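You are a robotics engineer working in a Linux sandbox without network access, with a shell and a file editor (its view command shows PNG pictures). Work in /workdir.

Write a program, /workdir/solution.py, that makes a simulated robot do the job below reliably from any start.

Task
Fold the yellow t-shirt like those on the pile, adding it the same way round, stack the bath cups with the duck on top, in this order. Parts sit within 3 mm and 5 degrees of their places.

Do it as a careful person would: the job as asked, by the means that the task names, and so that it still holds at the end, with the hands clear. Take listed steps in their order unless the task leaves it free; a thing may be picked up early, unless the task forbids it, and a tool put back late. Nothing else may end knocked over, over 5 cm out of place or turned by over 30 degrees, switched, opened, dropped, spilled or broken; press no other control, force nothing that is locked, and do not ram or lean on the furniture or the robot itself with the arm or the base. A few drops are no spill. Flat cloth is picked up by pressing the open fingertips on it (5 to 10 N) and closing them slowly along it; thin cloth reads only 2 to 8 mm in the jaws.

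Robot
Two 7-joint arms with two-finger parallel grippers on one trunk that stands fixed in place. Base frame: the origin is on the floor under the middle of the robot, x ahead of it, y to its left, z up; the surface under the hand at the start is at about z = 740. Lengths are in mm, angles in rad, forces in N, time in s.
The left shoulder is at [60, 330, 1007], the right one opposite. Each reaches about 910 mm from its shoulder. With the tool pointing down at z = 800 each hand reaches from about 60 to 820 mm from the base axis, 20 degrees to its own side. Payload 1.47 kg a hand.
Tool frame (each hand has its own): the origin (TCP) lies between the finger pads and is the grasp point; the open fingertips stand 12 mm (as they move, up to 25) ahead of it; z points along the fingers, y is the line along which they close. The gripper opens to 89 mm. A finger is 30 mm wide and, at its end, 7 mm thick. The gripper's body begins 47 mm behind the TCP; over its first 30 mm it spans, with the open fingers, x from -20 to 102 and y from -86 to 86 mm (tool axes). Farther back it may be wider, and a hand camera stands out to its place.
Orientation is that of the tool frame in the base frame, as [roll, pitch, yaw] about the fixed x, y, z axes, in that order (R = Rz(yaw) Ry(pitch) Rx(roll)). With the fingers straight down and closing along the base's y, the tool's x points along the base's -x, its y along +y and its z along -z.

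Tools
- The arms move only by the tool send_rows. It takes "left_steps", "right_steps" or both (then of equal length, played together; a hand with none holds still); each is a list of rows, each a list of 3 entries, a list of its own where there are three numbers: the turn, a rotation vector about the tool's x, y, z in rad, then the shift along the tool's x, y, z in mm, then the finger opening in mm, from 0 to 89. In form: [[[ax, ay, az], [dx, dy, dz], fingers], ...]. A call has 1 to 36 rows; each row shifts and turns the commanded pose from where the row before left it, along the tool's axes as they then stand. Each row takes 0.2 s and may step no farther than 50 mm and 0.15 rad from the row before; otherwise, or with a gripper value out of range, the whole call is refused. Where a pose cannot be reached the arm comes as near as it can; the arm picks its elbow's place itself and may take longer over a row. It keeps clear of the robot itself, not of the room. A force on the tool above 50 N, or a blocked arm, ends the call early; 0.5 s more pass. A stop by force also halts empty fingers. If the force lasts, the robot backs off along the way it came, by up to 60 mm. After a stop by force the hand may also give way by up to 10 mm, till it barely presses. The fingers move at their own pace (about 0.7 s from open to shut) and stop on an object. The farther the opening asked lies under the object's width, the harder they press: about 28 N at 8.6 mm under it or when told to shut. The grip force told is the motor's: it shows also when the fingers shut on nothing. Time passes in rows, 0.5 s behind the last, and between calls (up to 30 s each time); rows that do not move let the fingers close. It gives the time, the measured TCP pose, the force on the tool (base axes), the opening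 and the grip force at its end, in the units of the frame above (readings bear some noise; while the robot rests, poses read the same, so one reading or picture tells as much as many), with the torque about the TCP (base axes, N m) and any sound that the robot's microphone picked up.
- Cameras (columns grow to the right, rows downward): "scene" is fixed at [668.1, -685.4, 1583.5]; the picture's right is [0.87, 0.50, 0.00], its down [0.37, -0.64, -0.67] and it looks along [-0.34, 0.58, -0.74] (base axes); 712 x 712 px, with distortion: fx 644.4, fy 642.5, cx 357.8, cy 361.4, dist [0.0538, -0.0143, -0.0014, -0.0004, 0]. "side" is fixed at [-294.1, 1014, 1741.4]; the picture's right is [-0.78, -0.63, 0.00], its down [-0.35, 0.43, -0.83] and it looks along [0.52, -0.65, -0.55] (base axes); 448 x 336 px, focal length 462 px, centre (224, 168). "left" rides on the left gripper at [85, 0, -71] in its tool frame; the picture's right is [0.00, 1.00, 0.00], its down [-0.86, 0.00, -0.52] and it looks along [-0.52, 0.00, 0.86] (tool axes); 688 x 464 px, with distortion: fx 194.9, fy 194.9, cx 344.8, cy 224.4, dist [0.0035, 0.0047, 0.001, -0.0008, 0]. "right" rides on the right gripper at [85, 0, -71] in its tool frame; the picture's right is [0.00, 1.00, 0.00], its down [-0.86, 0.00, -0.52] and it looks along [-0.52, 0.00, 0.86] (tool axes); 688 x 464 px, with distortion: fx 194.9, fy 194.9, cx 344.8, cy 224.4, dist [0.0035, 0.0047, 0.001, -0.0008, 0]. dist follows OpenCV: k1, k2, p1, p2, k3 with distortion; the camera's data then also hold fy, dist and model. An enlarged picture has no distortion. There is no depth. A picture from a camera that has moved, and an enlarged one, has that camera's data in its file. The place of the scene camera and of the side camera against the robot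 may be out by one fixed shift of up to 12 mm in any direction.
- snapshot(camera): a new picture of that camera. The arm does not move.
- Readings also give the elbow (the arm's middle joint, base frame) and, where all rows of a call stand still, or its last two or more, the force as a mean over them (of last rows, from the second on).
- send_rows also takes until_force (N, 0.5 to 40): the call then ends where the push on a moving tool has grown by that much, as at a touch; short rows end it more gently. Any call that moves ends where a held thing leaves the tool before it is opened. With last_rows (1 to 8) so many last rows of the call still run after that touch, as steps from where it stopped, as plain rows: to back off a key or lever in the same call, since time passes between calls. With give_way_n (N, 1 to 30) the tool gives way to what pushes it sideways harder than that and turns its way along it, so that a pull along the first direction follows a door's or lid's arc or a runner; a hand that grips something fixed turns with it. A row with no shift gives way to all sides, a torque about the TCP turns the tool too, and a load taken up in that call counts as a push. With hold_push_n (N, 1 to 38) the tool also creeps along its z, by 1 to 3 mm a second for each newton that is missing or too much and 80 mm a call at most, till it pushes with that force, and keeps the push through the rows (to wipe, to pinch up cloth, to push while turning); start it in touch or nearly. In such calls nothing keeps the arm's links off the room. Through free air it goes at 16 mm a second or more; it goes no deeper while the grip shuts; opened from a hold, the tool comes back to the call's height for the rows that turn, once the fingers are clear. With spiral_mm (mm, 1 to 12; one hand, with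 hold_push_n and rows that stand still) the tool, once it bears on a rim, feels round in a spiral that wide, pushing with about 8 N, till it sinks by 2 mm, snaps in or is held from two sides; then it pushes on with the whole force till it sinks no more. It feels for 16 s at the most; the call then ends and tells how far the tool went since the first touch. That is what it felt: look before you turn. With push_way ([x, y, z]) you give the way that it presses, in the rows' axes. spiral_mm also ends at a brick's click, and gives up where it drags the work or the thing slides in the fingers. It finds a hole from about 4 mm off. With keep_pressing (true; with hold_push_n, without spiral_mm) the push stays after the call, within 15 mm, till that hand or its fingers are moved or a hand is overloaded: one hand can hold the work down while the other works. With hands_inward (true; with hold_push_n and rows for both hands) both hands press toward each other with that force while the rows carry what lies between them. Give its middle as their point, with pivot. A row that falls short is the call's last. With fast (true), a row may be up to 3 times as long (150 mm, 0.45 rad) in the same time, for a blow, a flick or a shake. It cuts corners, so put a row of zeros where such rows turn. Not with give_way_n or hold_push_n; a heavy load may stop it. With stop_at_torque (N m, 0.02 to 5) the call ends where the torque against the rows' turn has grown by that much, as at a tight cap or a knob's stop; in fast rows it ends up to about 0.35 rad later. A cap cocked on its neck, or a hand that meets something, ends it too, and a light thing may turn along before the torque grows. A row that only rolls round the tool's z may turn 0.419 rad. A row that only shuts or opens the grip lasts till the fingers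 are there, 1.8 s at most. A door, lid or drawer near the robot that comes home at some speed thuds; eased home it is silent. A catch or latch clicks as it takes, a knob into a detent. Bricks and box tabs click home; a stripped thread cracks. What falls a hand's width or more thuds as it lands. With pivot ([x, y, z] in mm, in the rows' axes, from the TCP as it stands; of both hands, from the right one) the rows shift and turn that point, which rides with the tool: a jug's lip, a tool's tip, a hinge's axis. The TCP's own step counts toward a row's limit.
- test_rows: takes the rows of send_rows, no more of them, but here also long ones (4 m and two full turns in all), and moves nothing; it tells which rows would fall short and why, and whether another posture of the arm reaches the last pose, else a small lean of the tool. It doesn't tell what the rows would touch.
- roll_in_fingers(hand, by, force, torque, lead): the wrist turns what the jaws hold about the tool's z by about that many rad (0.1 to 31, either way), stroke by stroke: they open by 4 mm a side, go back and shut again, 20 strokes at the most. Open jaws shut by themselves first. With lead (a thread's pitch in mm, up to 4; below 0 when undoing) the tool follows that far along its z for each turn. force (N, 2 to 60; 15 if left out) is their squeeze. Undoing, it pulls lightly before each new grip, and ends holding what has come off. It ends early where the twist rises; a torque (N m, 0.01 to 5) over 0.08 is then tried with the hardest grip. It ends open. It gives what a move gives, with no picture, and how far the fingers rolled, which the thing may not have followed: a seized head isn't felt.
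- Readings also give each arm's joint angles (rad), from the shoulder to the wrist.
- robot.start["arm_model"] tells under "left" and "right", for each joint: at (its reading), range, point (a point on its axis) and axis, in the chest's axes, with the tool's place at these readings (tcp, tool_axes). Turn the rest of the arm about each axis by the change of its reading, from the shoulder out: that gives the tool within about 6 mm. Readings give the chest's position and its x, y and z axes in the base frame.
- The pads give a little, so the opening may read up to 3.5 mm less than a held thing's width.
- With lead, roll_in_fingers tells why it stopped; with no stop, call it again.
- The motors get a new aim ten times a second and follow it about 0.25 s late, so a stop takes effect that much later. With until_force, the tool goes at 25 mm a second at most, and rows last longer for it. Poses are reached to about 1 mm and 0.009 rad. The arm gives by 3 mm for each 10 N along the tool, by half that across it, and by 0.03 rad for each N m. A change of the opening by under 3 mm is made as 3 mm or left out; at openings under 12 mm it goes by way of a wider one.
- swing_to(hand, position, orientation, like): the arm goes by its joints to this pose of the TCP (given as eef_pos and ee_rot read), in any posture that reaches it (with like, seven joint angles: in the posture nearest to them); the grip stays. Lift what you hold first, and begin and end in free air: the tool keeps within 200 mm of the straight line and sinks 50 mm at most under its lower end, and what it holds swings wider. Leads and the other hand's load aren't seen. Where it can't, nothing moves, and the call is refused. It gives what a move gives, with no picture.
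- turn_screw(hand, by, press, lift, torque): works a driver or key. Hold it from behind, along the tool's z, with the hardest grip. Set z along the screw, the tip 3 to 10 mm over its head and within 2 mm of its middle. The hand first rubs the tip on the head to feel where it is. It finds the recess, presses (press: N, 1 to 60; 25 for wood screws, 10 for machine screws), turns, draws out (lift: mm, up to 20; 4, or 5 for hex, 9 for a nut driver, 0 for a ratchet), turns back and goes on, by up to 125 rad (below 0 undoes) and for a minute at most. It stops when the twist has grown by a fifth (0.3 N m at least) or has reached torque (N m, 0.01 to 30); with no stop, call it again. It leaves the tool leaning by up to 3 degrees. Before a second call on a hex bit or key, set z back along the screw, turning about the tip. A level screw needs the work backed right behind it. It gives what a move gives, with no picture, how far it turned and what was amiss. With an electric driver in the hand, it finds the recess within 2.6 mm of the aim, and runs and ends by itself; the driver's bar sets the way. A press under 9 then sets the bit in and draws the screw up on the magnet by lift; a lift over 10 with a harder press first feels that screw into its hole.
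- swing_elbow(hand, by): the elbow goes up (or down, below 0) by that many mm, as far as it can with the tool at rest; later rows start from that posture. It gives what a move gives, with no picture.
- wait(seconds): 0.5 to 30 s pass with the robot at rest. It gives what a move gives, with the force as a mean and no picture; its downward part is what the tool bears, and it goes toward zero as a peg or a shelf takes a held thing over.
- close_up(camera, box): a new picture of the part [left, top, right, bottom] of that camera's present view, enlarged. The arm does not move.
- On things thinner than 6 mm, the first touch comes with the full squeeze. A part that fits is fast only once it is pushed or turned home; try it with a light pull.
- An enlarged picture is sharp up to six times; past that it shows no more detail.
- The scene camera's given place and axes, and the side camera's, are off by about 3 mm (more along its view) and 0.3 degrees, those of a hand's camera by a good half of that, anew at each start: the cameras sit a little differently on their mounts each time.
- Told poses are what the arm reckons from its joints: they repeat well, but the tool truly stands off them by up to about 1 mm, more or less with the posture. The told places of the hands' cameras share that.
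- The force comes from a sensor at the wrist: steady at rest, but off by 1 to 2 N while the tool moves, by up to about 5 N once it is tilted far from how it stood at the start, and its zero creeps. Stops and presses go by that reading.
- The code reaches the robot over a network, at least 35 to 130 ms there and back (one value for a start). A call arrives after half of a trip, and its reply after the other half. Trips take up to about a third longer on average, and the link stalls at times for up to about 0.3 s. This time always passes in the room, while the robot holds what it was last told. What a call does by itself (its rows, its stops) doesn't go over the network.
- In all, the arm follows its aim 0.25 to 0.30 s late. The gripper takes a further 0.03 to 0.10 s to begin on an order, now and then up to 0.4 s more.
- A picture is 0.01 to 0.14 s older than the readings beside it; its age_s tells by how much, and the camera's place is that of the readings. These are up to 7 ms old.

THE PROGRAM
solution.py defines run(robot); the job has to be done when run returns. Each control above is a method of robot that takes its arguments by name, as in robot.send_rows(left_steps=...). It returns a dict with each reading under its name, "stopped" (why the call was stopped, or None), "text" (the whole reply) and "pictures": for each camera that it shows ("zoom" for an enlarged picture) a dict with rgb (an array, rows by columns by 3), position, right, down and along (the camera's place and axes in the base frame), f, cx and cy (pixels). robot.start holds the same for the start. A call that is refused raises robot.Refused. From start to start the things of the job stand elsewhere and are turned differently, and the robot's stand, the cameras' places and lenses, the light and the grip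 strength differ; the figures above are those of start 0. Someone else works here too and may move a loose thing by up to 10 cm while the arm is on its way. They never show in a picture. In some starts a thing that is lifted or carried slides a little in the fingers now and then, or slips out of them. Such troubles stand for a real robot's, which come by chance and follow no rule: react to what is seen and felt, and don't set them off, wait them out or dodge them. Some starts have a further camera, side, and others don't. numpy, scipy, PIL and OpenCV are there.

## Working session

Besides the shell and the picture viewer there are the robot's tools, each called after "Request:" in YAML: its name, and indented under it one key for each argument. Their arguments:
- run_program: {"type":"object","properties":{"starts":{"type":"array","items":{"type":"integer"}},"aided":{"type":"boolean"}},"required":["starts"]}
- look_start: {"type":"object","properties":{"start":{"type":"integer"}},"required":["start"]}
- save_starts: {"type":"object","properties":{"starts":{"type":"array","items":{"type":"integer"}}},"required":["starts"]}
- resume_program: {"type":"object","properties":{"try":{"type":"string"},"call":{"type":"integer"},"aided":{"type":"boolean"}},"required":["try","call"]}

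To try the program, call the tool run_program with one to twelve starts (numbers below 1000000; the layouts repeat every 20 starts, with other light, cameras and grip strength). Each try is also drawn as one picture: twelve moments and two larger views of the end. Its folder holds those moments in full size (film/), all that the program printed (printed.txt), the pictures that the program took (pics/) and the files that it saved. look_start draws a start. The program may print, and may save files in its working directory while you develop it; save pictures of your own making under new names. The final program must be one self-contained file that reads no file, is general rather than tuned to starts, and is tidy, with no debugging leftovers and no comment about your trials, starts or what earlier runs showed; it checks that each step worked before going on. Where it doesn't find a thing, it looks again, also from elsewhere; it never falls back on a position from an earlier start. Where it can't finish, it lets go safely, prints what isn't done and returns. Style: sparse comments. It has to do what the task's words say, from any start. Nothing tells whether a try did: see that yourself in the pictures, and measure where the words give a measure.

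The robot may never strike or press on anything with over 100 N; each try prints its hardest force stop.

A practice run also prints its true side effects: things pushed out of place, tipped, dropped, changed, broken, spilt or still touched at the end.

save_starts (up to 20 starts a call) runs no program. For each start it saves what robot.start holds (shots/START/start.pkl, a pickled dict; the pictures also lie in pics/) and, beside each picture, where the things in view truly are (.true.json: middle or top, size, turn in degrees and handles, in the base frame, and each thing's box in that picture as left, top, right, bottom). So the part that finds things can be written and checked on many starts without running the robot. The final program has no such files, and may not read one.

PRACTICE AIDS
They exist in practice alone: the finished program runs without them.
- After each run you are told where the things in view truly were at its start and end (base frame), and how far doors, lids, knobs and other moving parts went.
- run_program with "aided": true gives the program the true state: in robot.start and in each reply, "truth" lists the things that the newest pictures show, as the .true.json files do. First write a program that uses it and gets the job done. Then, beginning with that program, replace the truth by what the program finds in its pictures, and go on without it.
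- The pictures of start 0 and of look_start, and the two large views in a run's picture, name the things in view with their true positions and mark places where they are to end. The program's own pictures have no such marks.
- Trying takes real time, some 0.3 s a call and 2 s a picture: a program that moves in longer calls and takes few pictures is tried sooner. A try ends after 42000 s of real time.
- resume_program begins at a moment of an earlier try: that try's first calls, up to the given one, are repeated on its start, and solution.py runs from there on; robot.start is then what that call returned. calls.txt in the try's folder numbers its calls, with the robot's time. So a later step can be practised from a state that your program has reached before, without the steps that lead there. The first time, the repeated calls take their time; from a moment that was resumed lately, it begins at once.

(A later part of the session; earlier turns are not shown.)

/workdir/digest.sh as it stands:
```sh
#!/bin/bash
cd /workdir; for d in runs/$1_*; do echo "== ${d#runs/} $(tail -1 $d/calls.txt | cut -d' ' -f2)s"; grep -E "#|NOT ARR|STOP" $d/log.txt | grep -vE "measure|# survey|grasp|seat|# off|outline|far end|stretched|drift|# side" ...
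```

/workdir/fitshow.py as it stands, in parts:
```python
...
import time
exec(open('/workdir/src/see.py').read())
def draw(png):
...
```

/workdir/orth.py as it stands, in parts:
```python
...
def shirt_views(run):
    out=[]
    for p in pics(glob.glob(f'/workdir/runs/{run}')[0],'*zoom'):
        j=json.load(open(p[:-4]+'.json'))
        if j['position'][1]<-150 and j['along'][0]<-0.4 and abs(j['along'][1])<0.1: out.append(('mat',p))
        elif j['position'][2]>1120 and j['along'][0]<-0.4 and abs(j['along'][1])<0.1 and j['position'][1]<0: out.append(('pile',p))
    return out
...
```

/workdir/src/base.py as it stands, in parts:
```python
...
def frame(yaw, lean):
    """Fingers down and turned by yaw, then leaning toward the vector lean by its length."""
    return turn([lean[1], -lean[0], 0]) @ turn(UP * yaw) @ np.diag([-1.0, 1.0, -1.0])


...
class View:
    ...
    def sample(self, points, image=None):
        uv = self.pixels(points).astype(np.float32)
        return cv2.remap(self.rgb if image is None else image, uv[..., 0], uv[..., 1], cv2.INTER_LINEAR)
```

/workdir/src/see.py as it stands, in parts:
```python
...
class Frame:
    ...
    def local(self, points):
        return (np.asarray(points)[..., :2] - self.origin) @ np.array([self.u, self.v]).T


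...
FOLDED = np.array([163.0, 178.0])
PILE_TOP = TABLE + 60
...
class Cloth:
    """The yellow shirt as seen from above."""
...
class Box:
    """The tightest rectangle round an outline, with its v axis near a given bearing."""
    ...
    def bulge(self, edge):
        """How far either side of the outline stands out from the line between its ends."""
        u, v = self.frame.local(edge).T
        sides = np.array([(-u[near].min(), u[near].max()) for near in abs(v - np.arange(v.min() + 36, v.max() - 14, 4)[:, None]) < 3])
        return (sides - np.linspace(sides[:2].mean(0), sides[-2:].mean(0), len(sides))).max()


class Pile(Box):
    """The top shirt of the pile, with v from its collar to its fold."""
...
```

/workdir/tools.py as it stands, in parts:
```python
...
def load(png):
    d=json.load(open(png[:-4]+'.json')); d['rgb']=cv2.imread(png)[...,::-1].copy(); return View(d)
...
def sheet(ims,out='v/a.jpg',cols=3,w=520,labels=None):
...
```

Request:
run_program:
  starts: [32,33,34,35,36,37,38,39,40,41,42,43]
  aided: true

```text
start 32: the program ran to its end; ended at 534 s after 273 calls; force stops 0; side effects: none; picture: runs/034_start32/film.png
truly, at the start (base frame, mm): yellow t-shirt middle [416.0, -413.0, 762.0], its own corners (two of the hem, then the upper outer ends) [[443.0, -366.0, 742.0], [473.0, -426.0, 742.0], [445.0, -461.0, 741.0], [350.0, -334.0, 741.0]], the middle of its top edge [423.0, -442.0, 770.0], 28% lying open; orange bath cup middle [376.0, 199.0, 756.0], turned 82.0 degrees; green bath cup middle [630.0, 135.0, 756.0], turned 107.0 degrees; teal bath cup middle [531.0, 205.0, 756.0], turned 86.0 degrees; blue bath cup middle [420.0, 47.0, 756.0], turned 114.0 degrees; purple bath cup middle [716.0, 210.0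, 756.0], turned 67.0 degrees; toy duck middle [460.0, 230.0, 760.0], turned -60.0 degrees; folded pink t-shirt middle [588.0, -94.0, 790.0], turned -65.0 degrees; folded cream t-shirt middle [592.0, -97.0, 770.0], turned -64.0 degrees; red bath cup middle [500.0, 130.0, 756.0], turned 90.0 degrees; folded blue t-shirt middle [594.0, -88.0, 750.0], turned -66.0 degrees
truly, at the end (base frame, mm): yellow t-shirt middle [569.0, -101.0, 812.0], its own corners (two of the hem, then the upper outer ends) [[643.0, -28.0, 819.0], [663.0, -97.0, 808.0], [560.0, -76.0, 812.0], [584.0, -126.0, 818.0]], the middle of its top edge [646.0, -68.0, 816.0], 28% lying open; orange bath cup middle [500.0, 130.0, 786.0], turned 52.0 degrees; green bath cup middle [500.0, 131.0, 816.0], turned 74.0 degrees; teal bath cup middle [500.0, 131.0, 846.0], turned 6.0 degrees; blue bath cup middle [501.0, 132.0, 876.0], turned 64.0 degrees; purple bath cup middle [501.0, 131.0, 906.0], turned 25.0 degrees; toy duck middle [501.0, 130.0, 943.0], turned -150.0 degrees; red bath cup middle [500.0, 130.0, 756.0], turned 90.0 degrees; red square bottle middle [485.0, 525.0, 792.0], turned -87.0 degrees

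start 33: the program ran to its end; ended at 877 s after 432 calls; force stops 0; side effects: none; picture: runs/034_start33/film.png
truly, at the start (base frame, mm): yellow t-shirt middle [428.0, -417.0, 773.0], its own corners (two of the hem, then the upper outer ends) [[373.0, -448.0, 742.0], [420.0, -435.0, 742.0], [505.0, -468.0, 744.0], [396.0, -316.0, 741.0]], the middle of its top edge [506.0, -375.0, 750.0], 24% lying open; orange bath cup middle [365.0, 206.0, 756.0], turned 76.0 degrees; green bath cup middle [593.0, 29.0, 756.0], turned 89.0 degrees; teal bath cup middle [562.0, 226.0, 756.0], turned 74.0 degrees; blue bath cup middle [375.0, 56.0, 756.0], turned 87.0 degrees; purple bath cup middle [674.0, 176.0, 756.0], turned 99.0 degrees; toy duck middle [479.0, 216.0, 760.0], turned -55.0 degrees; red bath cup middle [500.0, 130.0, 756.0], turned 90.0 degrees; folded pink t-shirt middle [603.0, -121.0, 790.0], turned -105.0 degrees; folded cream t-shirt middle [602.0, -138.0, 770.0], turned -104.0 degrees; folded blue t-shirt middle [608.0, -133.0, 750.0], turned -107.0 degrees
truly, at the end (base frame, mm): yellow t-shirt middle [588.0, -113.0, 811.0], its own corners (two of the hem, then the upper outer ends) [[695.0, -84.0, 813.0], [663.0, -189.0, 802.0], [605.0, -92.0, 815.0], [581.0, -115.0, 805.0]], the middle of its top edge [667.0, -134.0, 807.0], 30% lying open; orange bath cup middle [500.0, 130.0, 786.0], turned 45.0 degrees; green bath cup middle [500.0, 130.0, 816.0], turned -34.0 degrees; teal bath cup middle [499.0, 131.0, 846.0], turned 25.0 degrees; blue bath cup middle [500.0, 131.0, 876.0], turned 75.0 degrees; purple bath cup middle [501.0, 131.0, 906.0], turned 60.0 degrees; toy duck middle [501.0, 130.0, 943.0], turned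 36.0 degrees; red bath cup middle [500.0, 130.0, 756.0], turned 90.0 degrees; red square bottle middle [485.0, 525.0, 792.0], turned -87.0 degrees; folded pink t-shirt middle [603.0, -121.0, 790.0], turned -105.0 degrees

start 34: the program ran to its end; ended at 1272 s after 594 calls; force stops 0; side effects: none; picture: runs/034_start34/film.png
truly, at the start (base frame, mm): yellow t-shirt middle [424.0, -397.0, 762.0], its own corners (two of the hem, then the upper outer ends) [[397.0, -444.0, 742.0], [367.0, -384.0, 742.0], [395.0, -349.0, 741.0], [491.0, -475.0, 741.0]], the middle of its top edge [417.0, -368.0, 770.0], 28% lying open; orange bath cup middle [368.0, 207.0, 756.0], turned 88.0 degrees; green bath cup middle [721.0, 148.0, 756.0], turned 110.0 degrees; teal bath cup middle [626.0, 159.0, 756.0], turned 100.0 degrees; blue bath cup middle [356.0, 136.0, 756.0], turned 87.0 degrees; purple bath cup middle [673.0, 238.0, 756.0], turned 97.0 degrees; toy duck middle [570.0, 234.0, 760.0], turned -59.0 degrees; red bath cup middle [500.0, 130.0, 756.0], turned 90.0 degrees; folded pink t-shirt middle [584.0, -59.0, 790.0], turned -71.0 degrees; folded cream t-shirt middle [588.0, -61.0, 770.0], turned -70.0 degrees; folded blue t-shirt middle [592.0, -53.0, 750.0], turned -73.0 degrees; hand towel middle [932.0, -105.0, 965.0], its own corners [[937.0, -246.0, 828.0], [944.0, 35.0, 835.0], [924.0, 27.0, 853.0], [924.0, -244.0, 859.0]], 8% lying open; red square bottle middle [485.0, 525.0, 792.0], turned -87.0 degrees; blue square bottle middle [575.0, 525.0, 792.0], turned -84.0 degrees
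truly, at the end (base frame, mm): yellow t-shirt middle [567.0, -64.0, 813.0], its own corners (two of the hem, then the upper outer ends) [[641.0, -2.0, 806.0], [652.0, -57.0, 807.0], [564.0, -21.0, 817.0], [579.0, -94.0, 819.0]], the middle of its top edge [643.0, -30.0, 820.0], 26% lying open; orange bath cup middle [500.0, 130.0, 786.0], turned 92.0 degrees; green bath cup middle [500.0, 130.0, 816.0], turned 72.0 degrees; teal bath cup middle [501.0, 131.0, 846.0], turned 64.0 degrees; blue bath cup middle [501.0, 130.0, 876.0], turned 68.0 degrees; purple bath cup middle [500.0, 130.0, 906.0], turned 52.0 degrees; toy duck middle [502.0, 128.0, 943.0], turned -146.0 degrees; red bath cup middle [500.0, 130.0, 756.0], turned 90.0 degrees; red square bottle middle [485.0, 525.0, 792.0], turned -87.0 degrees

start 35: the program ran to its end; ended at 536 s after 271 calls; force stops 0; side effects: none; picture: runs/034_start35/film.png
truly, at the start (base frame, mm): yellow t-shirt middle [412.0, -392.0, 773.0], its own corners (two of the hem, then the upper outer ends) [[467.0, -362.0, 742.0], [420.0, -375.0, 742.0], [335.0, -342.0, 744.0], [445.0, -494.0, 741.0]], the middle of its top edge [334.0, -435.0, 750.0], 24% lying open; orange bath cup middle [365.0, 220.0, 756.0], turned 93.0 degrees; green bath cup middle [728.0, 149.0, 756.0], turned 117.0 degrees; teal bath cup middle [653.0, 108.0, 756.0], turned 92.0 degrees; blue bath cup middle [394.0, 130.0, 756.0], turned 81.0 degrees; purple bath cup middle [572.0, 134.0, 756.0], turned 119.0 degrees; toy duck middle [564.0, 216.0, 760.0], turned -65.0 degrees; red bath cup middle [500.0, 130.0, 756.0], turned 90.0 degrees; folded pink t-shirt middle [470.0, -38.0, 790.0], turned -87.0 degrees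; folded cream t-shirt middle [474.0, -43.0, 770.0], turned -86.0 degrees; folded blue t-shirt middle [479.0, -38.0, 750.0], turned -89.0 degrees; red square bottle middle [485.0, 525.0, 792.0], turned -87.0 degrees
truly, at the end (base frame, mm): yellow t-shirt middle [453.0, -36.0, 811.0], its own corners (two of the hem, then the upper outer ends) [[539.0, 2.0, 815.0], [555.0, -97.0, 803.0], [460.0, -11.0, 814.0], [450.0, -62.0, 814.0]], the middle of its top edge [535.0, -20.0, 815.0], 27% lying open; orange bath cup middle [499.0, 130.0, 786.0], turned 59.0 degrees; green bath cup middle [500.0, 130.0, 816.0], turned 79.0 degrees; teal bath cup middle [500.0, 129.0, 846.0], turned 54.0 degrees; blue bath cup middle [500.0, 130.0, 876.0], turned -32.0 degrees; purple bath cup middle [500.0, 131.0, 906.0], turned 58.0 degrees; toy duck middle [501.0, 130.0, 943.0], turned -140.0 degrees; red bath cup middle [500.0, 130.0, 756.0], turned 90.0 degrees; red square bottle middle [485.0, 525.0, 792.0], turned -87.0 degrees; folded pink t-shirt middle [470.0, -38.0, 790.0], turned -87.0 degrees

start 36: the program ran to its end; ended at 457 s after 238 calls; force stops 0; side effects: none; picture: runs/034_start36/film.png
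truly, at the start (base frame, mm): yellow t-shirt middle [424.0, -397.0, 762.0], its own corners (two of the hem, then the upper outer ends) [[397.0, -444.0, 742.0], [367.0, -384.0, 742.0], [395.0, -349.0, 741.0], [491.0, -475.0, 741.0]], the middle of its top edge [417.0, -368.0, 770.0], 28% lying open; orange bath cup middle [368.0, 216.0, 756.0], turned 96.0 degrees; green bath cup middle [717.0, 0.0, 756.0], turned 92.0 degrees; teal bath cup middle [603.0, 156.0, 756.0], turned 76.0 degrees; blue bath cup middle [374.0, 90.0, 756.0], turned 68.0 degrees; purple bath cup middle [566.0, 235.0, 756.0], turned 91.0 degrees; toy duck middle [480.0, 219.0, 760.0], turned -53.0 degrees; folded pink t-shirt middle [532.0, -22.0, 790.0], turned -83.0 degrees; folded cream t-shirt middle [537.0, -24.0, 770.0], turned -82.0 degrees; folded blue t-shirt middle [541.0, -19.0, 750.0], turned -85.0 degrees; red bath cup middle [500.0, 130.0, 756.0], turned 90.0 degrees
truly, at the end (base frame, mm): yellow t-shirt middle [512.0, -19.0, 812.0], its own corners (two of the hem, then the upper outer ends) [[605.0, 20.0, 809.0], [599.0, -39.0, 806.0], [509.0, 11.0, 817.0], [512.0, -48.0, 811.0]], the middle of its top edge [596.0, -3.0, 819.0], 27% lying open; orange bath cup middle [500.0, 130.0, 786.0], turned 62.0 degrees; green bath cup middle [501.0, 129.0, 816.0], turned 37.0 degrees; teal bath cup middle [500.0, 130.0, 846.0], turned -31.0 degrees; blue bath cup middle [500.0, 130.0, 876.0], turned 175.0 degrees; purple bath cup middle [500.0, 130.0, 906.0], turned 49.0 degrees; toy duck middle [500.0, 130.0, 943.0], turned -148.0 degrees; red bath cup middle [500.0, 130.0, 756.0], turned 90.0 degrees; red square bottle middle [485.0, 525.0, 792.0], turned -87.0 degrees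; folded pink t-shirt middle [532.0, -22.0, 790.0], turned -83.0 degrees

start 37: the program ran to its end; ended at 520 s after 264 calls; force stops 0; side effects: none; picture: runs/034_start37/film.png
truly, at the start (base frame, mm): yellow t-shirt middle [428.0, -417.0, 773.0], its own corners (two of the hem, then the upper outer ends) [[373.0, -448.0, 742.0], [420.0, -435.0, 742.0], [505.0, -468.0, 744.0], [396.0, -316.0, 741.0]], the middle of its top edge [506.0, -375.0, 750.0], 24% lying open; orange bath cup middle [351.0, 202.0, 756.0], turned 92.0 degrees; green bath cup middle [699.0, 92.0, 756.0], turned 90.0 degrees; teal bath cup middle [575.0, 125.0, 756.0], turned 82.0 degrees; blue bath cup middle [358.0, 88.0, 756.0], turned 109.0 degrees; purple bath cup middle [647.0, 216.0, 756.0], turned 111.0 degrees; toy duck middle [511.0, 235.0, 760.0], turned -69.0 degrees; folded pink t-shirt middle [484.0, -69.0, 790.0], turned -112.0 degrees; folded cream t-shirt middle [482.0, -84.0, 770.0], turned -111.0 degrees; folded blue t-shirt middle [489.0, -79.0, 750.0], turned -113.0 degrees; red bath cup middle [500.0, 130.0, 756.0], turned 90.0 degrees
truly, at the end (base frame, mm): yellow t-shirt middle [463.0, -57.0, 812.0], its own corners (two of the hem, then the upper outer ends) [[556.0, -70.0, 807.0], [528.0, -121.0, 810.0], [487.0, -36.0, 818.0], [463.0, -72.0, 808.0]], the middle of its top edge [545.0, -92.0, 808.0], 28% lying open; orange bath cup middle [500.0, 130.0, 786.0], turned 63.0 degrees; green bath cup middle [500.0, 130.0, 816.0], turned 58.0 degrees; teal bath cup middle [501.0, 130.0, 846.0], turned 51.0 degrees; blue bath cup middle [500.0, 130.0, 876.0], turned 40.0 degrees; purple bath cup middle [499.0, 131.0, 906.0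], turned 71.0 degrees; toy duck middle [500.0, 130.0, 943.0], turned -146.0 degrees; red bath cup middle [500.0, 130.0, 756.0], turned 90.0 degrees; red square bottle middle [485.0, 525.0, 792.0], turned -87.0 degrees

start 38: the program ran to its end; ended at 561 s after 283 calls; force stops 0; side effects: none; picture: runs/034_start38/film.png
truly, at the start (base frame, mm): yellow t-shirt middle [416.0, -413.0, 762.0], its own corners (two of the hem, then the upper outer ends) [[443.0, -366.0, 742.0], [473.0, -426.0, 742.0], [445.0, -461.0, 741.0], [350.0, -334.0, 741.0]], the middle of its top edge [423.0, -442.0, 770.0], 28% lying open; orange bath cup middle [365.0, 193.0, 756.0], turned 99.0 degrees; green bath cup middle [674.0, 22.0, 756.0], turned 111.0 degrees; teal bath cup middle [596.0, 115.0, 756.0], turned 59.0 degrees; blue bath cup middle [392.0, 87.0, 756.0], turned 90.0 degrees; purple bath cup middle [600.0, 204.0, 756.0], turned 93.0 degrees; toy duck middle [459.0, 224.0, 760.0], turned -82.0 degrees; red bath cup middle [500.0, 130.0, 756.0], turned 90.0 degrees; folded pink t-shirt middle [449.0, -52.0, 790.0], turned -86.0 degrees; folded cream t-shirt middle [453.0, -56.0, 770.0], turned -85.0 degrees; folded blue t-shirt middle [458.0, -51.0, 750.0], turned -88.0 degrees; hand towel middle [932.0, -105.0, 965.0], its own corners [[937.0, -246.0, 828.0], [944.0, 35.0, 835.0], [924.0, 27.0, 853.0], [924.0, -244.0, 859.0]], 8% lying open; green flannel middle [892.0, -464.0, 762.0], its own corners [[977.0, -437.0, 744.0], [895.0, -491.0, 743.0], [961.0, -499.0, 761.0], [804.0, -338.0, 745.0]], 23% lying open
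truly, at the end (base frame, mm): yellow t-shirt middle [436.0, -47.0, 812.0], its own corners (two of the hem, then the upper outer ends) [[524.0, 14.0, 807.0], [530.0, -91.0, 804.0], [445.0, -13.0, 814.0], [434.0, -56.0, 806.0]], the middle of its top edge [518.0, -33.0, 809.0], 28% lying open; orange bath cup middle [501.0, 130.0, 786.0], turned 70.0 degrees; green bath cup middle [501.0, 130.0, 816.0], turned 79.0 degrees; teal bath cup middle [501.0, 131.0, 846.0], turned 14.0 degrees; blue bath cup middle [415.0, 45.0, 756.0], turned -13.0 degrees; purple bath cup middle [600.0, 204.0, 756.0], turned 93.0 degrees; toy duck middle [459.0, 224.0, 760.0], turned -82.0 degrees; red bath cup middle [500.0, 130.0, 756.0], turned 90.0 degrees; red square bottle middle [485.0, 525.0, 792.0], turned -87.0 degrees; folded pink t-shirt middle [449.0, -52.0, 790.0], turned -86.0 degrees
Not done: the cups and the duck are not all stacked: the blue cup is not on the tower (the blue cup is not in view)

start 39: the program ran to its end; ended at 507 s after 267 calls; force stops 0; side effects: none; picture: runs/034_start39/film.png
truly, at the start (base frame, mm): yellow t-shirt middle [412.0, -392.0, 773.0], its own corners (two of the hem, then the upper outer ends) [[467.0, -362.0, 742.0], [420.0, -375.0, 742.0], [335.0, -342.0, 744.0], [445.0, -494.0, 741.0]], the middle of its top edge [334.0, -435.0, 750.0], 24% lying open; orange bath cup middle [367.0, 207.0, 756.0], turned 98.0 degrees; green bath cup middle [726.0, 167.0, 756.0], turned 112.0 degrees; teal bath cup middle [615.0, 122.0, 756.0], turned 59.0 degrees; blue bath cup middle [467.0, 46.0, 756.0], turned 86.0 degrees; purple bath cup middle [551.0, 223.0, 756.0], turned 78.0 degrees; toy duck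 middle [460.0, 220.0, 760.0], turned -37.0 degrees; red bath cup middle [500.0, 130.0, 756.0], turned 90.0 degrees; folded pink t-shirt middle [629.0, -104.0, 790.0], turned -91.0 degrees; folded cream t-shirt middle [631.0, -112.0, 770.0], turned -90.0 degrees; folded blue t-shirt middle [636.0, -108.0, 750.0], turned -93.0 degrees
truly, at the end (base frame, mm): yellow t-shirt middle [601.0, -94.0, 812.0], its own corners (two of the hem, then the upper outer ends) [[693.0, -61.0, 812.0], [688.0, -129.0, 805.0], [599.0, -59.0, 817.0], [603.0, -129.0, 812.0]], the middle of its top edge [693.0, -82.0, 808.0], 26% lying open; orange bath cup middle [500.0, 130.0, 786.0], turned 67.0 degrees; green bath cup middle [499.0, 130.0, 816.0], turned 74.0 degrees; teal bath cup middle [499.0, 130.0, 846.0], turned 26.0 degrees; blue bath cup middle [500.0, 131.0, 876.0], turned 127.0 degrees; purple bath cup middle [499.0, 130.0, 906.0], turned 16.0 degrees; toy duck middle [499.0, 130.0, 943.0], turned -146.0 degrees; red bath cup middle [500.0, 130.0, 756.0], turned 90.0 degrees; red square bottle middle [485.0, 525.0, 792.0], turned -87.0 degrees

start 40: the program ran to its end; ended at 668 s after 335 calls; force stops 0; side effects: none; picture: runs/034_start40/film.png
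truly, at the start (base frame, mm): yellow t-shirt middle [416.0, -413.0, 762.0], its own corners (two of the hem, then the upper outer ends) [[443.0, -366.0, 742.0], [473.0, -426.0, 742.0], [445.0, -461.0, 741.0], [350.0, -334.0, 741.0]], the middle of its top edge [423.0, -442.0, 770.0], 28% lying open; orange bath cup middle [378.0, 224.0, 756.0], turned 90.0 degrees; green bath cup middle [700.0, 110.0, 756.0], turned 119.0 degrees; teal bath cup middle [620.0, 116.0, 756.0], turned 79.0 degrees; blue bath cup middle [422.0, 141.0, 756.0], turned 116.0 degrees; purple bath cup middle [639.0, 215.0, 756.0], turned 89.0 degrees; toy duck middle [564.0, 225.0, 760.0], turned -34.0 degrees; red bath cup middle [500.0, 130.0, 756.0], turned 90.0 degrees; folded pink t-shirt middle [453.0, -49.0, 790.0], turned -110.0 degrees; folded cream t-shirt middle [451.0, -65.0, 770.0], turned -108.0 degrees; folded blue t-shirt middle [458.0, -60.0, 750.0], turned -111.0 degrees; red square bottle middle [485.0, 525.0, 792.0], turned -87.0 degrees; blue square bottle middle [575.0, 525.0, 792.0], turned -84.0 degrees
truly, at the end (base frame, mm): yellow t-shirt middle [437.0, -44.0, 813.0], its own corners (two of the hem, then the upper outer ends) [[532.0, -44.0, 809.0], [515.0, -116.0, 805.0], [460.0, -7.0, 822.0], [425.0, -88.0, 810.0]], the middle of its top edge [515.0, -70.0, 820.0], 26% lying open; orange bath cup middle [500.0, 131.0, 786.0], turned 55.0 degrees; green bath cup middle [500.0, 131.0, 816.0], turned 85.0 degrees; teal bath cup middle [500.0, 130.0, 846.0], turned 48.0 degrees; blue bath cup middle [500.0, 130.0, 876.0], turned 92.0 degrees; purple bath cup middle [500.0, 130.0, 906.0], turned 48.0 degrees; toy duck middle [501.0, 128.0, 943.0], turned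 -140.0 degrees; red bath cup middle [500.0, 130.0, 756.0], turned 90.0 degrees; red square bottle middle [485.0, 525.0, 792.0], turned -87.0 degrees; folded pink t-shirt middle [453.0, -49.0, 790.0], turned -110.0 degrees

start 41: the program ran to its end; ended at 628 s after 289 calls; force stops 0; side effects: none; picture: runs/034_start41/film.png
truly, at the start (base frame, mm): yellow t-shirt middle [412.0, -392.0, 773.0], its own corners (two of the hem, then the upper outer ends) [[467.0, -362.0, 742.0], [420.0, -375.0, 742.0], [335.0, -342.0, 744.0], [445.0, -494.0, 741.0]], the middle of its top edge [334.0, -435.0, 750.0], 24% lying open; orange bath cup middle [372.0, 194.0, 756.0], turned 104.0 degrees; green bath cup middle [765.0, 19.0, 756.0], turned 73.0 degrees; teal bath cup middle [551.0, 220.0, 756.0], turned 121.0 degrees; blue bath cup middle [417.0, 119.0, 756.0], turned 86.0 degrees; purple bath cup middle [690.0, 151.0, 756.0], turned 95.0 degrees; toy duck middle [459.0, 225.0, 760.0], turned -58.0 degrees; red bath cup middle [500.0, 130.0, 756.0], turned 90.0 degrees; folded pink t-shirt middle [585.0, -51.0, 790.0], turned -88.0 degrees; folded cream t-shirt middle [589.0, -56.0, 770.0], turned -87.0 degrees; folded blue t-shirt middle [594.0, -52.0, 750.0], turned -89.0 degrees
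truly, at the end (base frame, mm): yellow t-shirt middle [569.0, -50.0, 813.0], its own corners (two of the hem, then the upper outer ends) [[661.0, 24.0, 813.0], [638.0, -92.0, 802.0], [587.0, -19.0, 814.0], [565.0, -75.0, 813.0]], the middle of its top edge [659.0, -48.0, 802.0], 28% lying open; orange bath cup middle [501.0, 129.0, 786.0], turned 75.0 degrees; green bath cup middle [501.0, 130.0, 816.0], turned 65.0 degrees; teal bath cup middle [500.0, 130.0, 846.0], turned 59.0 degrees; blue bath cup middle [499.0, 130.0, 876.0], turned -167.0 degrees; purple bath cup middle [500.0, 130.0, 906.0], turned 57.0 degrees; toy duck middle [500.0, 131.0, 943.0], turned -154.0 degrees; red bath cup middle [501.0, 130.0, 756.0], turned 90.0 degrees; red square bottle middle [485.0, 525.0, 792.0], turned -87.0 degrees

start 42: the program ran to its end; ended at 1015 s after 489 calls; force stops 0; side effects: none; picture: runs/034_start42/film.png
truly, at the start (base frame, mm): yellow t-shirt middle [416.0, -413.0, 762.0], its own corners (two of the hem, then the upper outer ends) [[443.0, -366.0, 742.0], [473.0, -426.0, 742.0], [445.0, -461.0, 741.0], [350.0, -334.0, 741.0]], the middle of its top edge [423.0, -442.0, 770.0], 28% lying open; orange bath cup middle [366.0, 196.0, 756.0], turned 90.0 degrees; green bath cup middle [710.0, 124.0, 756.0], turned 62.0 degrees; teal bath cup middle [582.0, 116.0, 756.0], turned 69.0 degrees; blue bath cup middle [384.0, 113.0, 756.0], turned 103.0 degrees; purple bath cup middle [748.0, 238.0, 756.0], turned 107.0 degrees; toy duck middle [571.0, 234.0, 760.0], turned -64.0 degrees; pump spout middle [484.0, 685.0, 751.0], turned 10.0 degrees; pump spout middle [488.0, 603.0, 751.0], turned 25.0 degrees; red square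 bottle middle [485.0, 525.0, 792.0], turned -87.0 degrees; pump spout middle [478.0, 768.0, 751.0], turned -15.0 degrees; bottle caddy middle [590.0, 710.0, 757.0], turned -90.0 degrees; blue square bottle middle [575.0, 525.0, 792.0], turned -84.0 degrees; screw collar middle [474.0, 848.0, 748.0], turned 90.0 degrees; folded pink t-shirt middle [483.0, -39.0, 790.0], turned -81.0 degrees; cream square bottle middle [665.0, 525.0, 792.0], turned -99.0 degrees
truly, at the end (base frame, mm): yellow t-shirt middle [475.0, -35.0, 812.0], its own corners (two of the hem, then the upper outer ends) [[558.0, 43.0, 799.0], [559.0, -47.0, 813.0], [484.0, 0.0, 817.0], [481.0, -73.0, 813.0]], the middle of its top edge [563.0, -25.0, 805.0], 28% lying open; orange bath cup middle [500.0, 130.0, 786.0], turned 68.0 degrees; green bath cup middle [500.0, 130.0, 816.0], turned 26.0 degrees; teal bath cup middle [500.0, 130.0, 846.0], turned -11.0 degrees; blue bath cup middle [500.0, 131.0, 876.0], turned -23.0 degrees; purple bath cup middle [500.0, 131.0, 906.0], turned 61.0 degrees; toy duck middle [501.0, 130.0, 943.0], turned -142.0 degrees; red bath cup middle [500.0, 130.0, 756.0], turned 90.0 degrees; red square bottle middle [485.0, 525.0, 792.0], turned -87.0 degrees; folded pink t-shirt middle [483.0, -39.0, 790.0], turned -81.0 degrees

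start 43: the program ran to its end; ended at 464 s after 235 calls; force stops 0; side effects: none; picture: runs/034_start43/film.png
truly, at the start (base frame, mm): yellow t-shirt middle [412.0, -392.0, 773.0], its own corners (two of the hem, then the upper outer ends) [[467.0, -362.0, 742.0], [420.0, -375.0, 742.0], [335.0, -342.0, 744.0], [445.0, -494.0, 741.0]], the middle of its top edge [334.0, -435.0, 750.0], 24% lying open; orange bath cup middle [359.0, 221.0, 756.0], turned 93.0 degrees; green bath cup middle [628.0, 88.0, 756.0], turned 115.0 degrees; teal bath cup middle [581.0, 168.0, 756.0], turned 91.0 degrees; blue bath cup middle [407.0, 0.0, 756.0], turned 62.0 degrees; purple bath cup middle [688.0, 217.0, 756.0], turned 122.0 degrees; toy duck middle [465.0, 208.0, 760.0], turned -59.0 degrees; red bath cup middle [500.0, 130.0, 756.0], turned 90.0 degrees; folded pink t-shirt middle [580.0, -60.0, 790.0], turned -100.0 degrees; folded cream t-shirt middle [580.0, -75.0, 770.0], turned -99.0 degrees; folded blue t-shirt middle [586.0, -71.0, 750.0], turned -102.0 degrees; red square bottle middle [485.0, 525.0, 792.0], turned -87.0 degrees; blue square bottle middle [575.0, 525.0, 792.0], turned -84.0 degrees
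truly, at the end (base frame, mm): yellow t-shirt middle [567.0, -60.0, 812.0], its own corners (two of the hem, then the upper outer ends) [[667.0, -37.0, 802.0], [638.0, -123.0, 809.0], [588.0, -40.0, 817.0], [564.0, -73.0, 810.0]], the middle of its top edge [648.0, -87.0, 805.0], 29% lying open; orange bath cup middle [500.0, 130.0, 786.0], turned 60.0 degrees; green bath cup middle [500.0, 130.0, 816.0], turned 0.0 degrees; teal bath cup middle [500.0, 130.0, 846.0], turned 56.0 degrees; blue bath cup middle [500.0, 131.0, 876.0], turned 147.0 degrees; purple bath cup middle [500.0, 130.0, 906.0], turned 79.0 degrees; toy duck middle [500.0, 129.0, 943.0], turned 26.0 degrees; red bath cup middle [500.0, 130.0, 756.0], turned 90.0 degrees; red square bottle middle [485.0, 525.0, 792.0], turned -87.0 degrees
```

```bash
cd /workdir; ./digest.sh 034 | sed -E 's/folded [0-9]+\|//g; s/\|end [^|]*//g; s/\|truth pile[^|]*//g' ; for d in runs/034*; do grep "truth pile" $d/log.txt | tail -1; done; sed -n '/# survey/,$p' runs/034_start38/log.txt | tail -32 | cut -c1-170 | head -14; ls runs/034_start38/pics | tail -32 | tr '\n' ' '
```

```text
== 034_start32 534.5s
26F|65F|[1080|95.0] NOT ARRIVED L[ 381 -415  807] y2.70 l0.59 o28.7 R[ 542 -538  814] y2.51 l0.01 o2.4 e-583|trouble a hand does not get to the cloth|51F|57F|66F|89T|?92|box 103 [159 343] 0.95|dragged 175 196 -1.52|box 105 [159 180] 0.93|on pile [3.09 9.11] [-0.51 8.45] out 10 motif [-11 8.48] fill 0.99 292 1.15|on pile [0.65 9.11] [-0.34 7.63] out 9.86 motif [-10 8.95] fill 0.99 148 2.29|
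== 034_start33 877.0s
21F|71F|?82|82F|?91|box 105 [154 340] 0.93|dragged 190 212 8.75|box 104 [154 175] 0.86|on pile [-16 8.99] [-5.22 8.62] out 16 motif [-6.43 -8.28] fill 0.93 248 -4.01|on pile [-13 6.85] [-2.95 16] out 20 motif [-8.08 -1.54] fill 0.92 0.0 0.0|step 5 the shirt does not lie neatly on the pile|25F|43F|72F|53F|66F|68F|?86|86F|89T|?91|box 103 [166 340] 0.91|dragged 185 209 6.84|box 103 [164 177] 0.91|on pile [-0.99 7.89] [8.86 2.99] out 9.93 motif [-15 2.73] fill 0.98 0.0 3.44|on pile [-2.94 7.89] [6.65 7.13] out 11 motif [-13 5.76] fill 0.98 0.0 4.01|
== 034_start34 1271.7s
25F|53F|81T|?92|box 103 [153 341] 0.93|dragged 175 196 13|box 103 [152 177] 0.95|on pile [4.26 7.91] [2.84 6.64] out 8.99 motif [-14 6.84] fill 0.98 420 4.01|on pile [2.36 7.31] [3.55 11] out 9.89 motif [-15 11] fill 0.99 424 4.58|step 5 the shirt does not lie neatly on the pile|27F|51F|75F|53F|66F|?84|84F|90T|?92|box 101 [154 342] 0.93|dragged 175 192 12|box 100 [156 180] 0.93|on pile [-0.28 12] [0.12 7.88] out 6.8 motif [-15 3.27] fill 0.97 624 3.44|on pile [0.35 13] [2.65 11] out 6.38 motif [-18 6.54] fill 0.99 388 3.44|step 5 the shirt does not lie neatly on the pile|26F|66T|66F|69F|86T|?91|box 101 [155 344] 0.93|dragged 170 190 1.69|box 100 [152 184] 0.89|on pile [-0.57 6.86] [-3.09 7.19] out 8.8 motif [-17 3.68] fill 0.97 344 2.86|on pile [-1.19 6.86] [-2.45 7.83] out 6.96 motif [-16 5.95] fill 0.97 312 4.58|
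== 034_start35 535.8s
23F|32T|51T|?83|83F|89T|?90|box 104 [148 339] 0.92|dragged 175 193 3.34|box 105 [147 182] 0.93|on pile [3.61 6.6] [1.98 4.12] out 9.3 motif [-11 5.0] fill 0.99 1212 3.44|on pile [1.56 6.9] [3.8 7.46] out 8.85 motif [-11 8.72] fill 0.98 1212 2.86|
== 034_start36 456.9s
26F|70T|87T|?92|box 104 [157 342] 0.93|dragged 175 199 3.56|box 103 [156 184] 0.89|on pile [0.25 9.79] [1.76 6.65] out 6.54 motif [-8.18 5.45] fill 0.98 2076 2.29|on pile [0.25 11] [2.81 8.64] out 5.76 motif [-7.56 5.52] fill 0.98 2064 2.86|
== 034_start37 519.5s
21F|57F|66F|63F|68F|91T|?94|box 102 [164 343] 0.86|dragged 175 198 5.87|box 99 [162 182] 0.88|on pile [2.78 13] [3.18 8.4] out 8.45 motif [-6.87 -3.51] fill 0.98 1240 -1.15|on pile [2.56 13] [1.67 15] out 5.98 motif [-7.07 1.87] fill 0.97 1248 1.15|
== 034_start38 560.6s
26F|55F|64F|?83|83F|90T|?91|box 107 [160 341] 0.95|dragged 180 203 3.84|box 107 [156 184] 0.94|on pile [4.07 0.73] [7.3 2.05] out 14 motif [-10 9.05] fill 0.99 0.0 -1.72|on pile [2.07 2.3] [7.09 3.3] out 6.27 motif [-9.34 9.04] fill 0.98 0.0 6.3|trouble the green cup is not as expected|trouble the blue cup is not in view|trouble the blue cup is not in view|trouble the blue cup is not in view|trouble the blue cup is not in view|trouble the blue cup is not in view|trouble the blue cup is not in view|
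== 034_start39 506.7s
23F|46F|58F|71T|76F|?92|box 101 [153 343] 0.95|dragged 180 202 1.93|box 103 [155 177] 0.92|on pile [4.41 8.11] [3.46 12] out 12 motif [-7.46 5.66] fill 0.99 1584 3.44|on pile [6.27 10] [5.32 14] out 10 motif [-7.62 8.15] fill 0.99 1408 4.58|
== 034_start40 668.4s
26F|62T|88T|?91|box 102 [139 342] 0.96|step 3 a fold has gone wrong|46F|49T|?79|79F|90T|?90|box 104 [143 338] 0.94|dragged 185 210 1.82|box 106 [144 183] 0.92|on pile [4.79 5.79] [-8.37 2.25] out 9.95 motif [-6.26 7.48] fill 0.99 904 0.0|on pile [4.79 6.99] [-9.74 4.81] out 8.5 motif [-6.19 11] fill 0.98 876 2.29|
== 034_start41 627.8s
23F|35F|36F|87T|69F|?88|88F|92T|?93|box 102 [154 346] 0.94|dragged 165 178 -5.88|box 103 [156 180] 0.91|on pile [1.72 6.55] [2.5 4.13] out 6.69 motif [-7.2 -4.02] fill 0.98 1260 2.86|on pile [-0.13 4.55] [2.95 6.35] out 6.28 motif [-8.94 2.0] fill 0.99 1248 2.29|
== 034_start42 1015.2s
26F|83T|85T|?85|85F|85T|?86|86F|63T|65F|69F|87T|?91|box 102 [159 346] 0.91|dragged 170 190 9.02|box 101 [159 184] 0.87|on pile [5.56 -2.24] [12 -1.45] out 12 motif [-7.53 7.2] fill 0.98 0.0 1.15|on pile [7.27 -1.97] [12 2.07] out 13 motif [-6.05 11] fill 0.98 0.0 1.15|step 5 the shirt does not lie neatly on the pile|27F|71F|?85|85F|92T|?93|box 102 [156 347] 0.94|dragged 170 178 1.93|box 105 [160 177] 0.91|on pile [1.77 -2.67] [1.17 -1.79] out 11 motif [-7.31 3.89] fill 0.98 188 3.44|on pile [2.68 -3.2] [0.19 0.08] out 7.91 motif [-6.02 5.68] fill 0.98 0.0 2.29|
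== 034_start43 463.9s
23F|63F|72F|82T|?92|box 100 [159 341] 0.93|dragged 170 197 -0.73|box 99 [156 186] 0.88|on pile [-5.71 2.51] [-0.97 1.89] out 9.62 motif [-5.87 1.3] fill 0.97 0.0 -1.72|on pile [-7.68 0.55] [-1.74 4.43] out 6.54 motif [-4.97 7.11] fill 0.97 0.0 -4.01|
  # truth pile [[36, -79], [-36, -68], [26, 17], [-29, 15]] [819, 808, 812, 818] neck [-2.12, -65] 816 top 832
  # truth pile [[60, -79], [-50, -77], [27, 5.37], [-1.43, 22]] [813, 802, 815, 805] neck [3.79, -66] 807 top 833
  # truth pile [[35, -75], [-21, -68], [41, 3.95], [-33, 13]] [806, 807, 817, 819] neck [7.78, -68] 820 top 832
  # truth pile [[37, -70], [-63, -83], [26, 9.55], [-24, 21]] [815, 803, 814, 814] neck [15, -65] 815 top 832
  # truth pile [[34, -76], [-25, -64], [34, 21], [-25, 23]] [809, 806, 817, 811] neck [12, -65] 819 top 829
  # truth pile [[27, -65], [-31, -58], [32, 12], [-10, 21]] [807, 810, 818, 808] neck [2.08, -63] 808 top 836
  # truth pile [[60, -76], [-45, -77], [37, 4.04], [-5.04, 17]] [807, 804, 814, 806] neck [13, -68] 809 top 830
  # truth pile [[43, -63], [-25, -60], [42, 31], [-28, 25]] [812, 805, 817, 812] neck [22, -63] 808 top 829
  # truth pile [[32, -71], [-41, -79], [42, 9.72], [-46, 15]] [809, 805, 822, 810] neck [2.04, -63] 820 top 832
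  # truth pile [[71, -78], [-44, -51], [31, -2.54], [-25, 22]] [813, 802, 814, 813] neck [-1.15, -73] 802 top 834
  # truth pile [[71, -82], [-18, -71], [38, -3.32], [-33, 9.41]] [799, 813, 817, 813] neck [3.14, -78] 805 top 831
  # truth pile [[39, -79], [-51, -66], [22, -2.25], [-15, 15]] [802, 809, 817, 810] neck [-14, -70] 805 top 828
      ["left joints allow a turn about the tool's z of: [3.491, -3.316]", 'heard: thud', 'stopped in row 16 (left hand): the held thing left the tool; the commanded pose 
  # trouble the left hand did not get there: stopped in row 16 (left hand): the held thing left the tool; the commanded pose is now the measured one
  # survey {'teal cup': [501, 144], 'purple cup': [600, 204], 'duck': [458, 226]}
  # survey {'teal cup': [501, 144], 'purple cup': [600, 204], 'duck': [458, 226]}
  # survey {'teal cup': [501, 144], 'purple cup': [600, 204], 'duck': [458, 226]}
  # survey {'teal cup': [501, 144], 'purple cup': [600, 204], 'duck': [458, 226]}
  # trouble the blue cup is not in view
  # survey {'teal cup': [499, 130], 'purple cup': [597, 206], 'duck': [459, 223]}
  # survey {'teal cup': [499, 130], 'purple cup': [597, 206], 'duck': [459, 223]}
  # survey {'teal cup': [499, 130], 'purple cup': [597, 206], 'duck': [459, 223]}
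  # survey {'teal cup': [499, 130], 'purple cup': [597, 206], 'duck': [459, 223]}
  # trouble the blue cup is not in view
  # survey {'teal cup': [498, 130], 'purple cup': [597, 207], 'duck': [459, 223]}
  # survey {'teal cup': [498, 130], 'purple cup': [597, 207], 'duck': [459, 223]}
288_zoom.json 288_zoom.png 290_zoom.json 290_zoom.png 292_zoom.json 292_zoom.png 294_zoom.json 294_zoom.png 298_zoom.json 298_zoom.png 300_zoom.json 300_zoom.png 302_zoom.json 302_zoom.png 304_zoom.json 304_zoom.png 307_zoom.json 307_zoom.png 309_zoom.json 309_zoom.png 312_zoom.json 312_zoom.png 314_zoom.json 314_zoom.png 317_zoom.json 317_zoom.png 319_zoom.json 319_zoom.png 321_zoom.json 321_zoom.png 323_zoom.json 323_zoom.png 
```

```bash
cd /workdir && cat orth.py | head -50; cat > piles.py <<'EOF'
import sys; sys.path.insert(0,'/workdir')
from orth import *
exec(open('/workdir/src/see.py').read())
ims=[];labs=[]
S=1.4
for d in sorted(glob.glob('/workdir/runs/%s_*'%sys.argv[1])):
    d=os.path.basename(d)
    vs=[p for k,p in shirt_views(d)]
    pile=None
    for p in vs[::-1]:
        j=json.load(open(p[:-4]+'.json'))
        try: pile=Pile(load(p))
        except Trouble: continue
        if abs(j['position'][1]-pile.middle[1])<15: break
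    m=pile.middle; v=load(vs[-1])
    c=Cloth(v,PILE_TOP+10,(m-200,m+200))
    box=Box(c.edge,pile.angle,8); e=pile.frame.local(c.edge)
    print(d,'edges',(e.min(0)+FOLDED/2).round(),(e.max(0)-FOLDED/2).round(),'size',np.ptp(box.frame.local(c.edge),axis=0).round(),'bulge',round(box.bulge(c.edge)))
    P=pile.frame; n=int(115*S); a=np.arange(-n,n)/S; g=np.stack(np.broadcast_arrays(-a[None],a[:,None]),-1)
    ims.append(v.sample(np.concatenate([P(g[...,0],g[...,1]),np.full((2*n,2*n,1),810.0)],-1)).copy()); labs.append(d[1:].replace('start',''))
    cv2.rectangle(ims[-1],(n-int(81*S),n-int(89*S)),(n+int(81*S),n+int(89*S)),(255,0,0),1)
sheet(ims,cols=4,w=2*n,labels=labs)
EOF
python3 piles.py 034
```

```text
import sys; sys.path.insert(0,'/workdir')
from tools import *
def shirt_views(run):
    out=[]
    for p in pics(glob.glob(f'/workdir/runs/{run}')[0],'*zoom'):
        j=json.load(open(p[:-4]+'.json'))
        if j['position'][1]<-150 and j['along'][0]<-0.4 and abs(j['along'][1])<0.1: out.append(('mat',p))
        elif j['position'][2]>1120 and j['along'][0]<-0.4 and abs(j['along'][1])<0.1 and j['position'][1]<0: out.append(('pile',p))
    return out
def tile(kind,p,s=1.3):
    j=json.load(open(p[:-4]+'.json')); v=load(p)
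    if kind=='pile' or (j['position'][1]>-150):
        x,y=j['position'][0]-25,j['position'][1]
        return ortho(v,x-150,x+150,y-190,y+190,810,s*0.6)
    return ortho(v,280,770,-760,-140,745,s)
def lab(p): return p.split('/')[-3].replace('start','')+' '+os.path.basename(p)[:3]
if __name__=='__main__':
    ims=[];labs=[]
    for a in sys.argv[3:]:
        run,_,sl=a.partition(':')
        vs=shirt_views(run)
        if sl: vs=eval('vs['+sl+']')
        ims+=[tile(*x) for x in vs]; labs+=[lab(p) for k,p in vs]
    sheet(ims,cols=int(sys.argv[1]),w=int(sys.argv[2]),labels=labs)
034_start32 edges [1. 9.] [-0.  8.] size [159. 179.] bulge 2
034_start33 edges [-3.  8.] [7. 7.] size [179. 180.] bulge 5
034_start34 edges [-1.  7.] [-2.  8.] size [156. 178.] bulge 3
034_start35 edges [2. 7.] [4. 7.] size [167. 174.] bulge 2
034_start36 edges [ 0. 11.] [3. 9.] size [162. 175.] bulge 2
034_start37 edges [ 3. 13.] [ 2. 15.] size [163. 178.] bulge 5
034_start38 edges [2. 2.] [7. 3.] size [161. 177.] bulge 3
034_start39 edges [ 6. 10.] [ 5. 14.] size [156. 177.] bulge 4
034_start40 edges [5. 7.] [-10.   5.] size [148. 175.] bulge 3
034_start41 edges [-0.  5.] [3. 6.] size [162. 179.] bulge 2
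034_start42 edges [ 3. -3.] [0. 0.] size [159. 183.] bulge 3
034_start43 edges [-8.  1.] [-2.  4.] size [166. 180.] bulge 6
```

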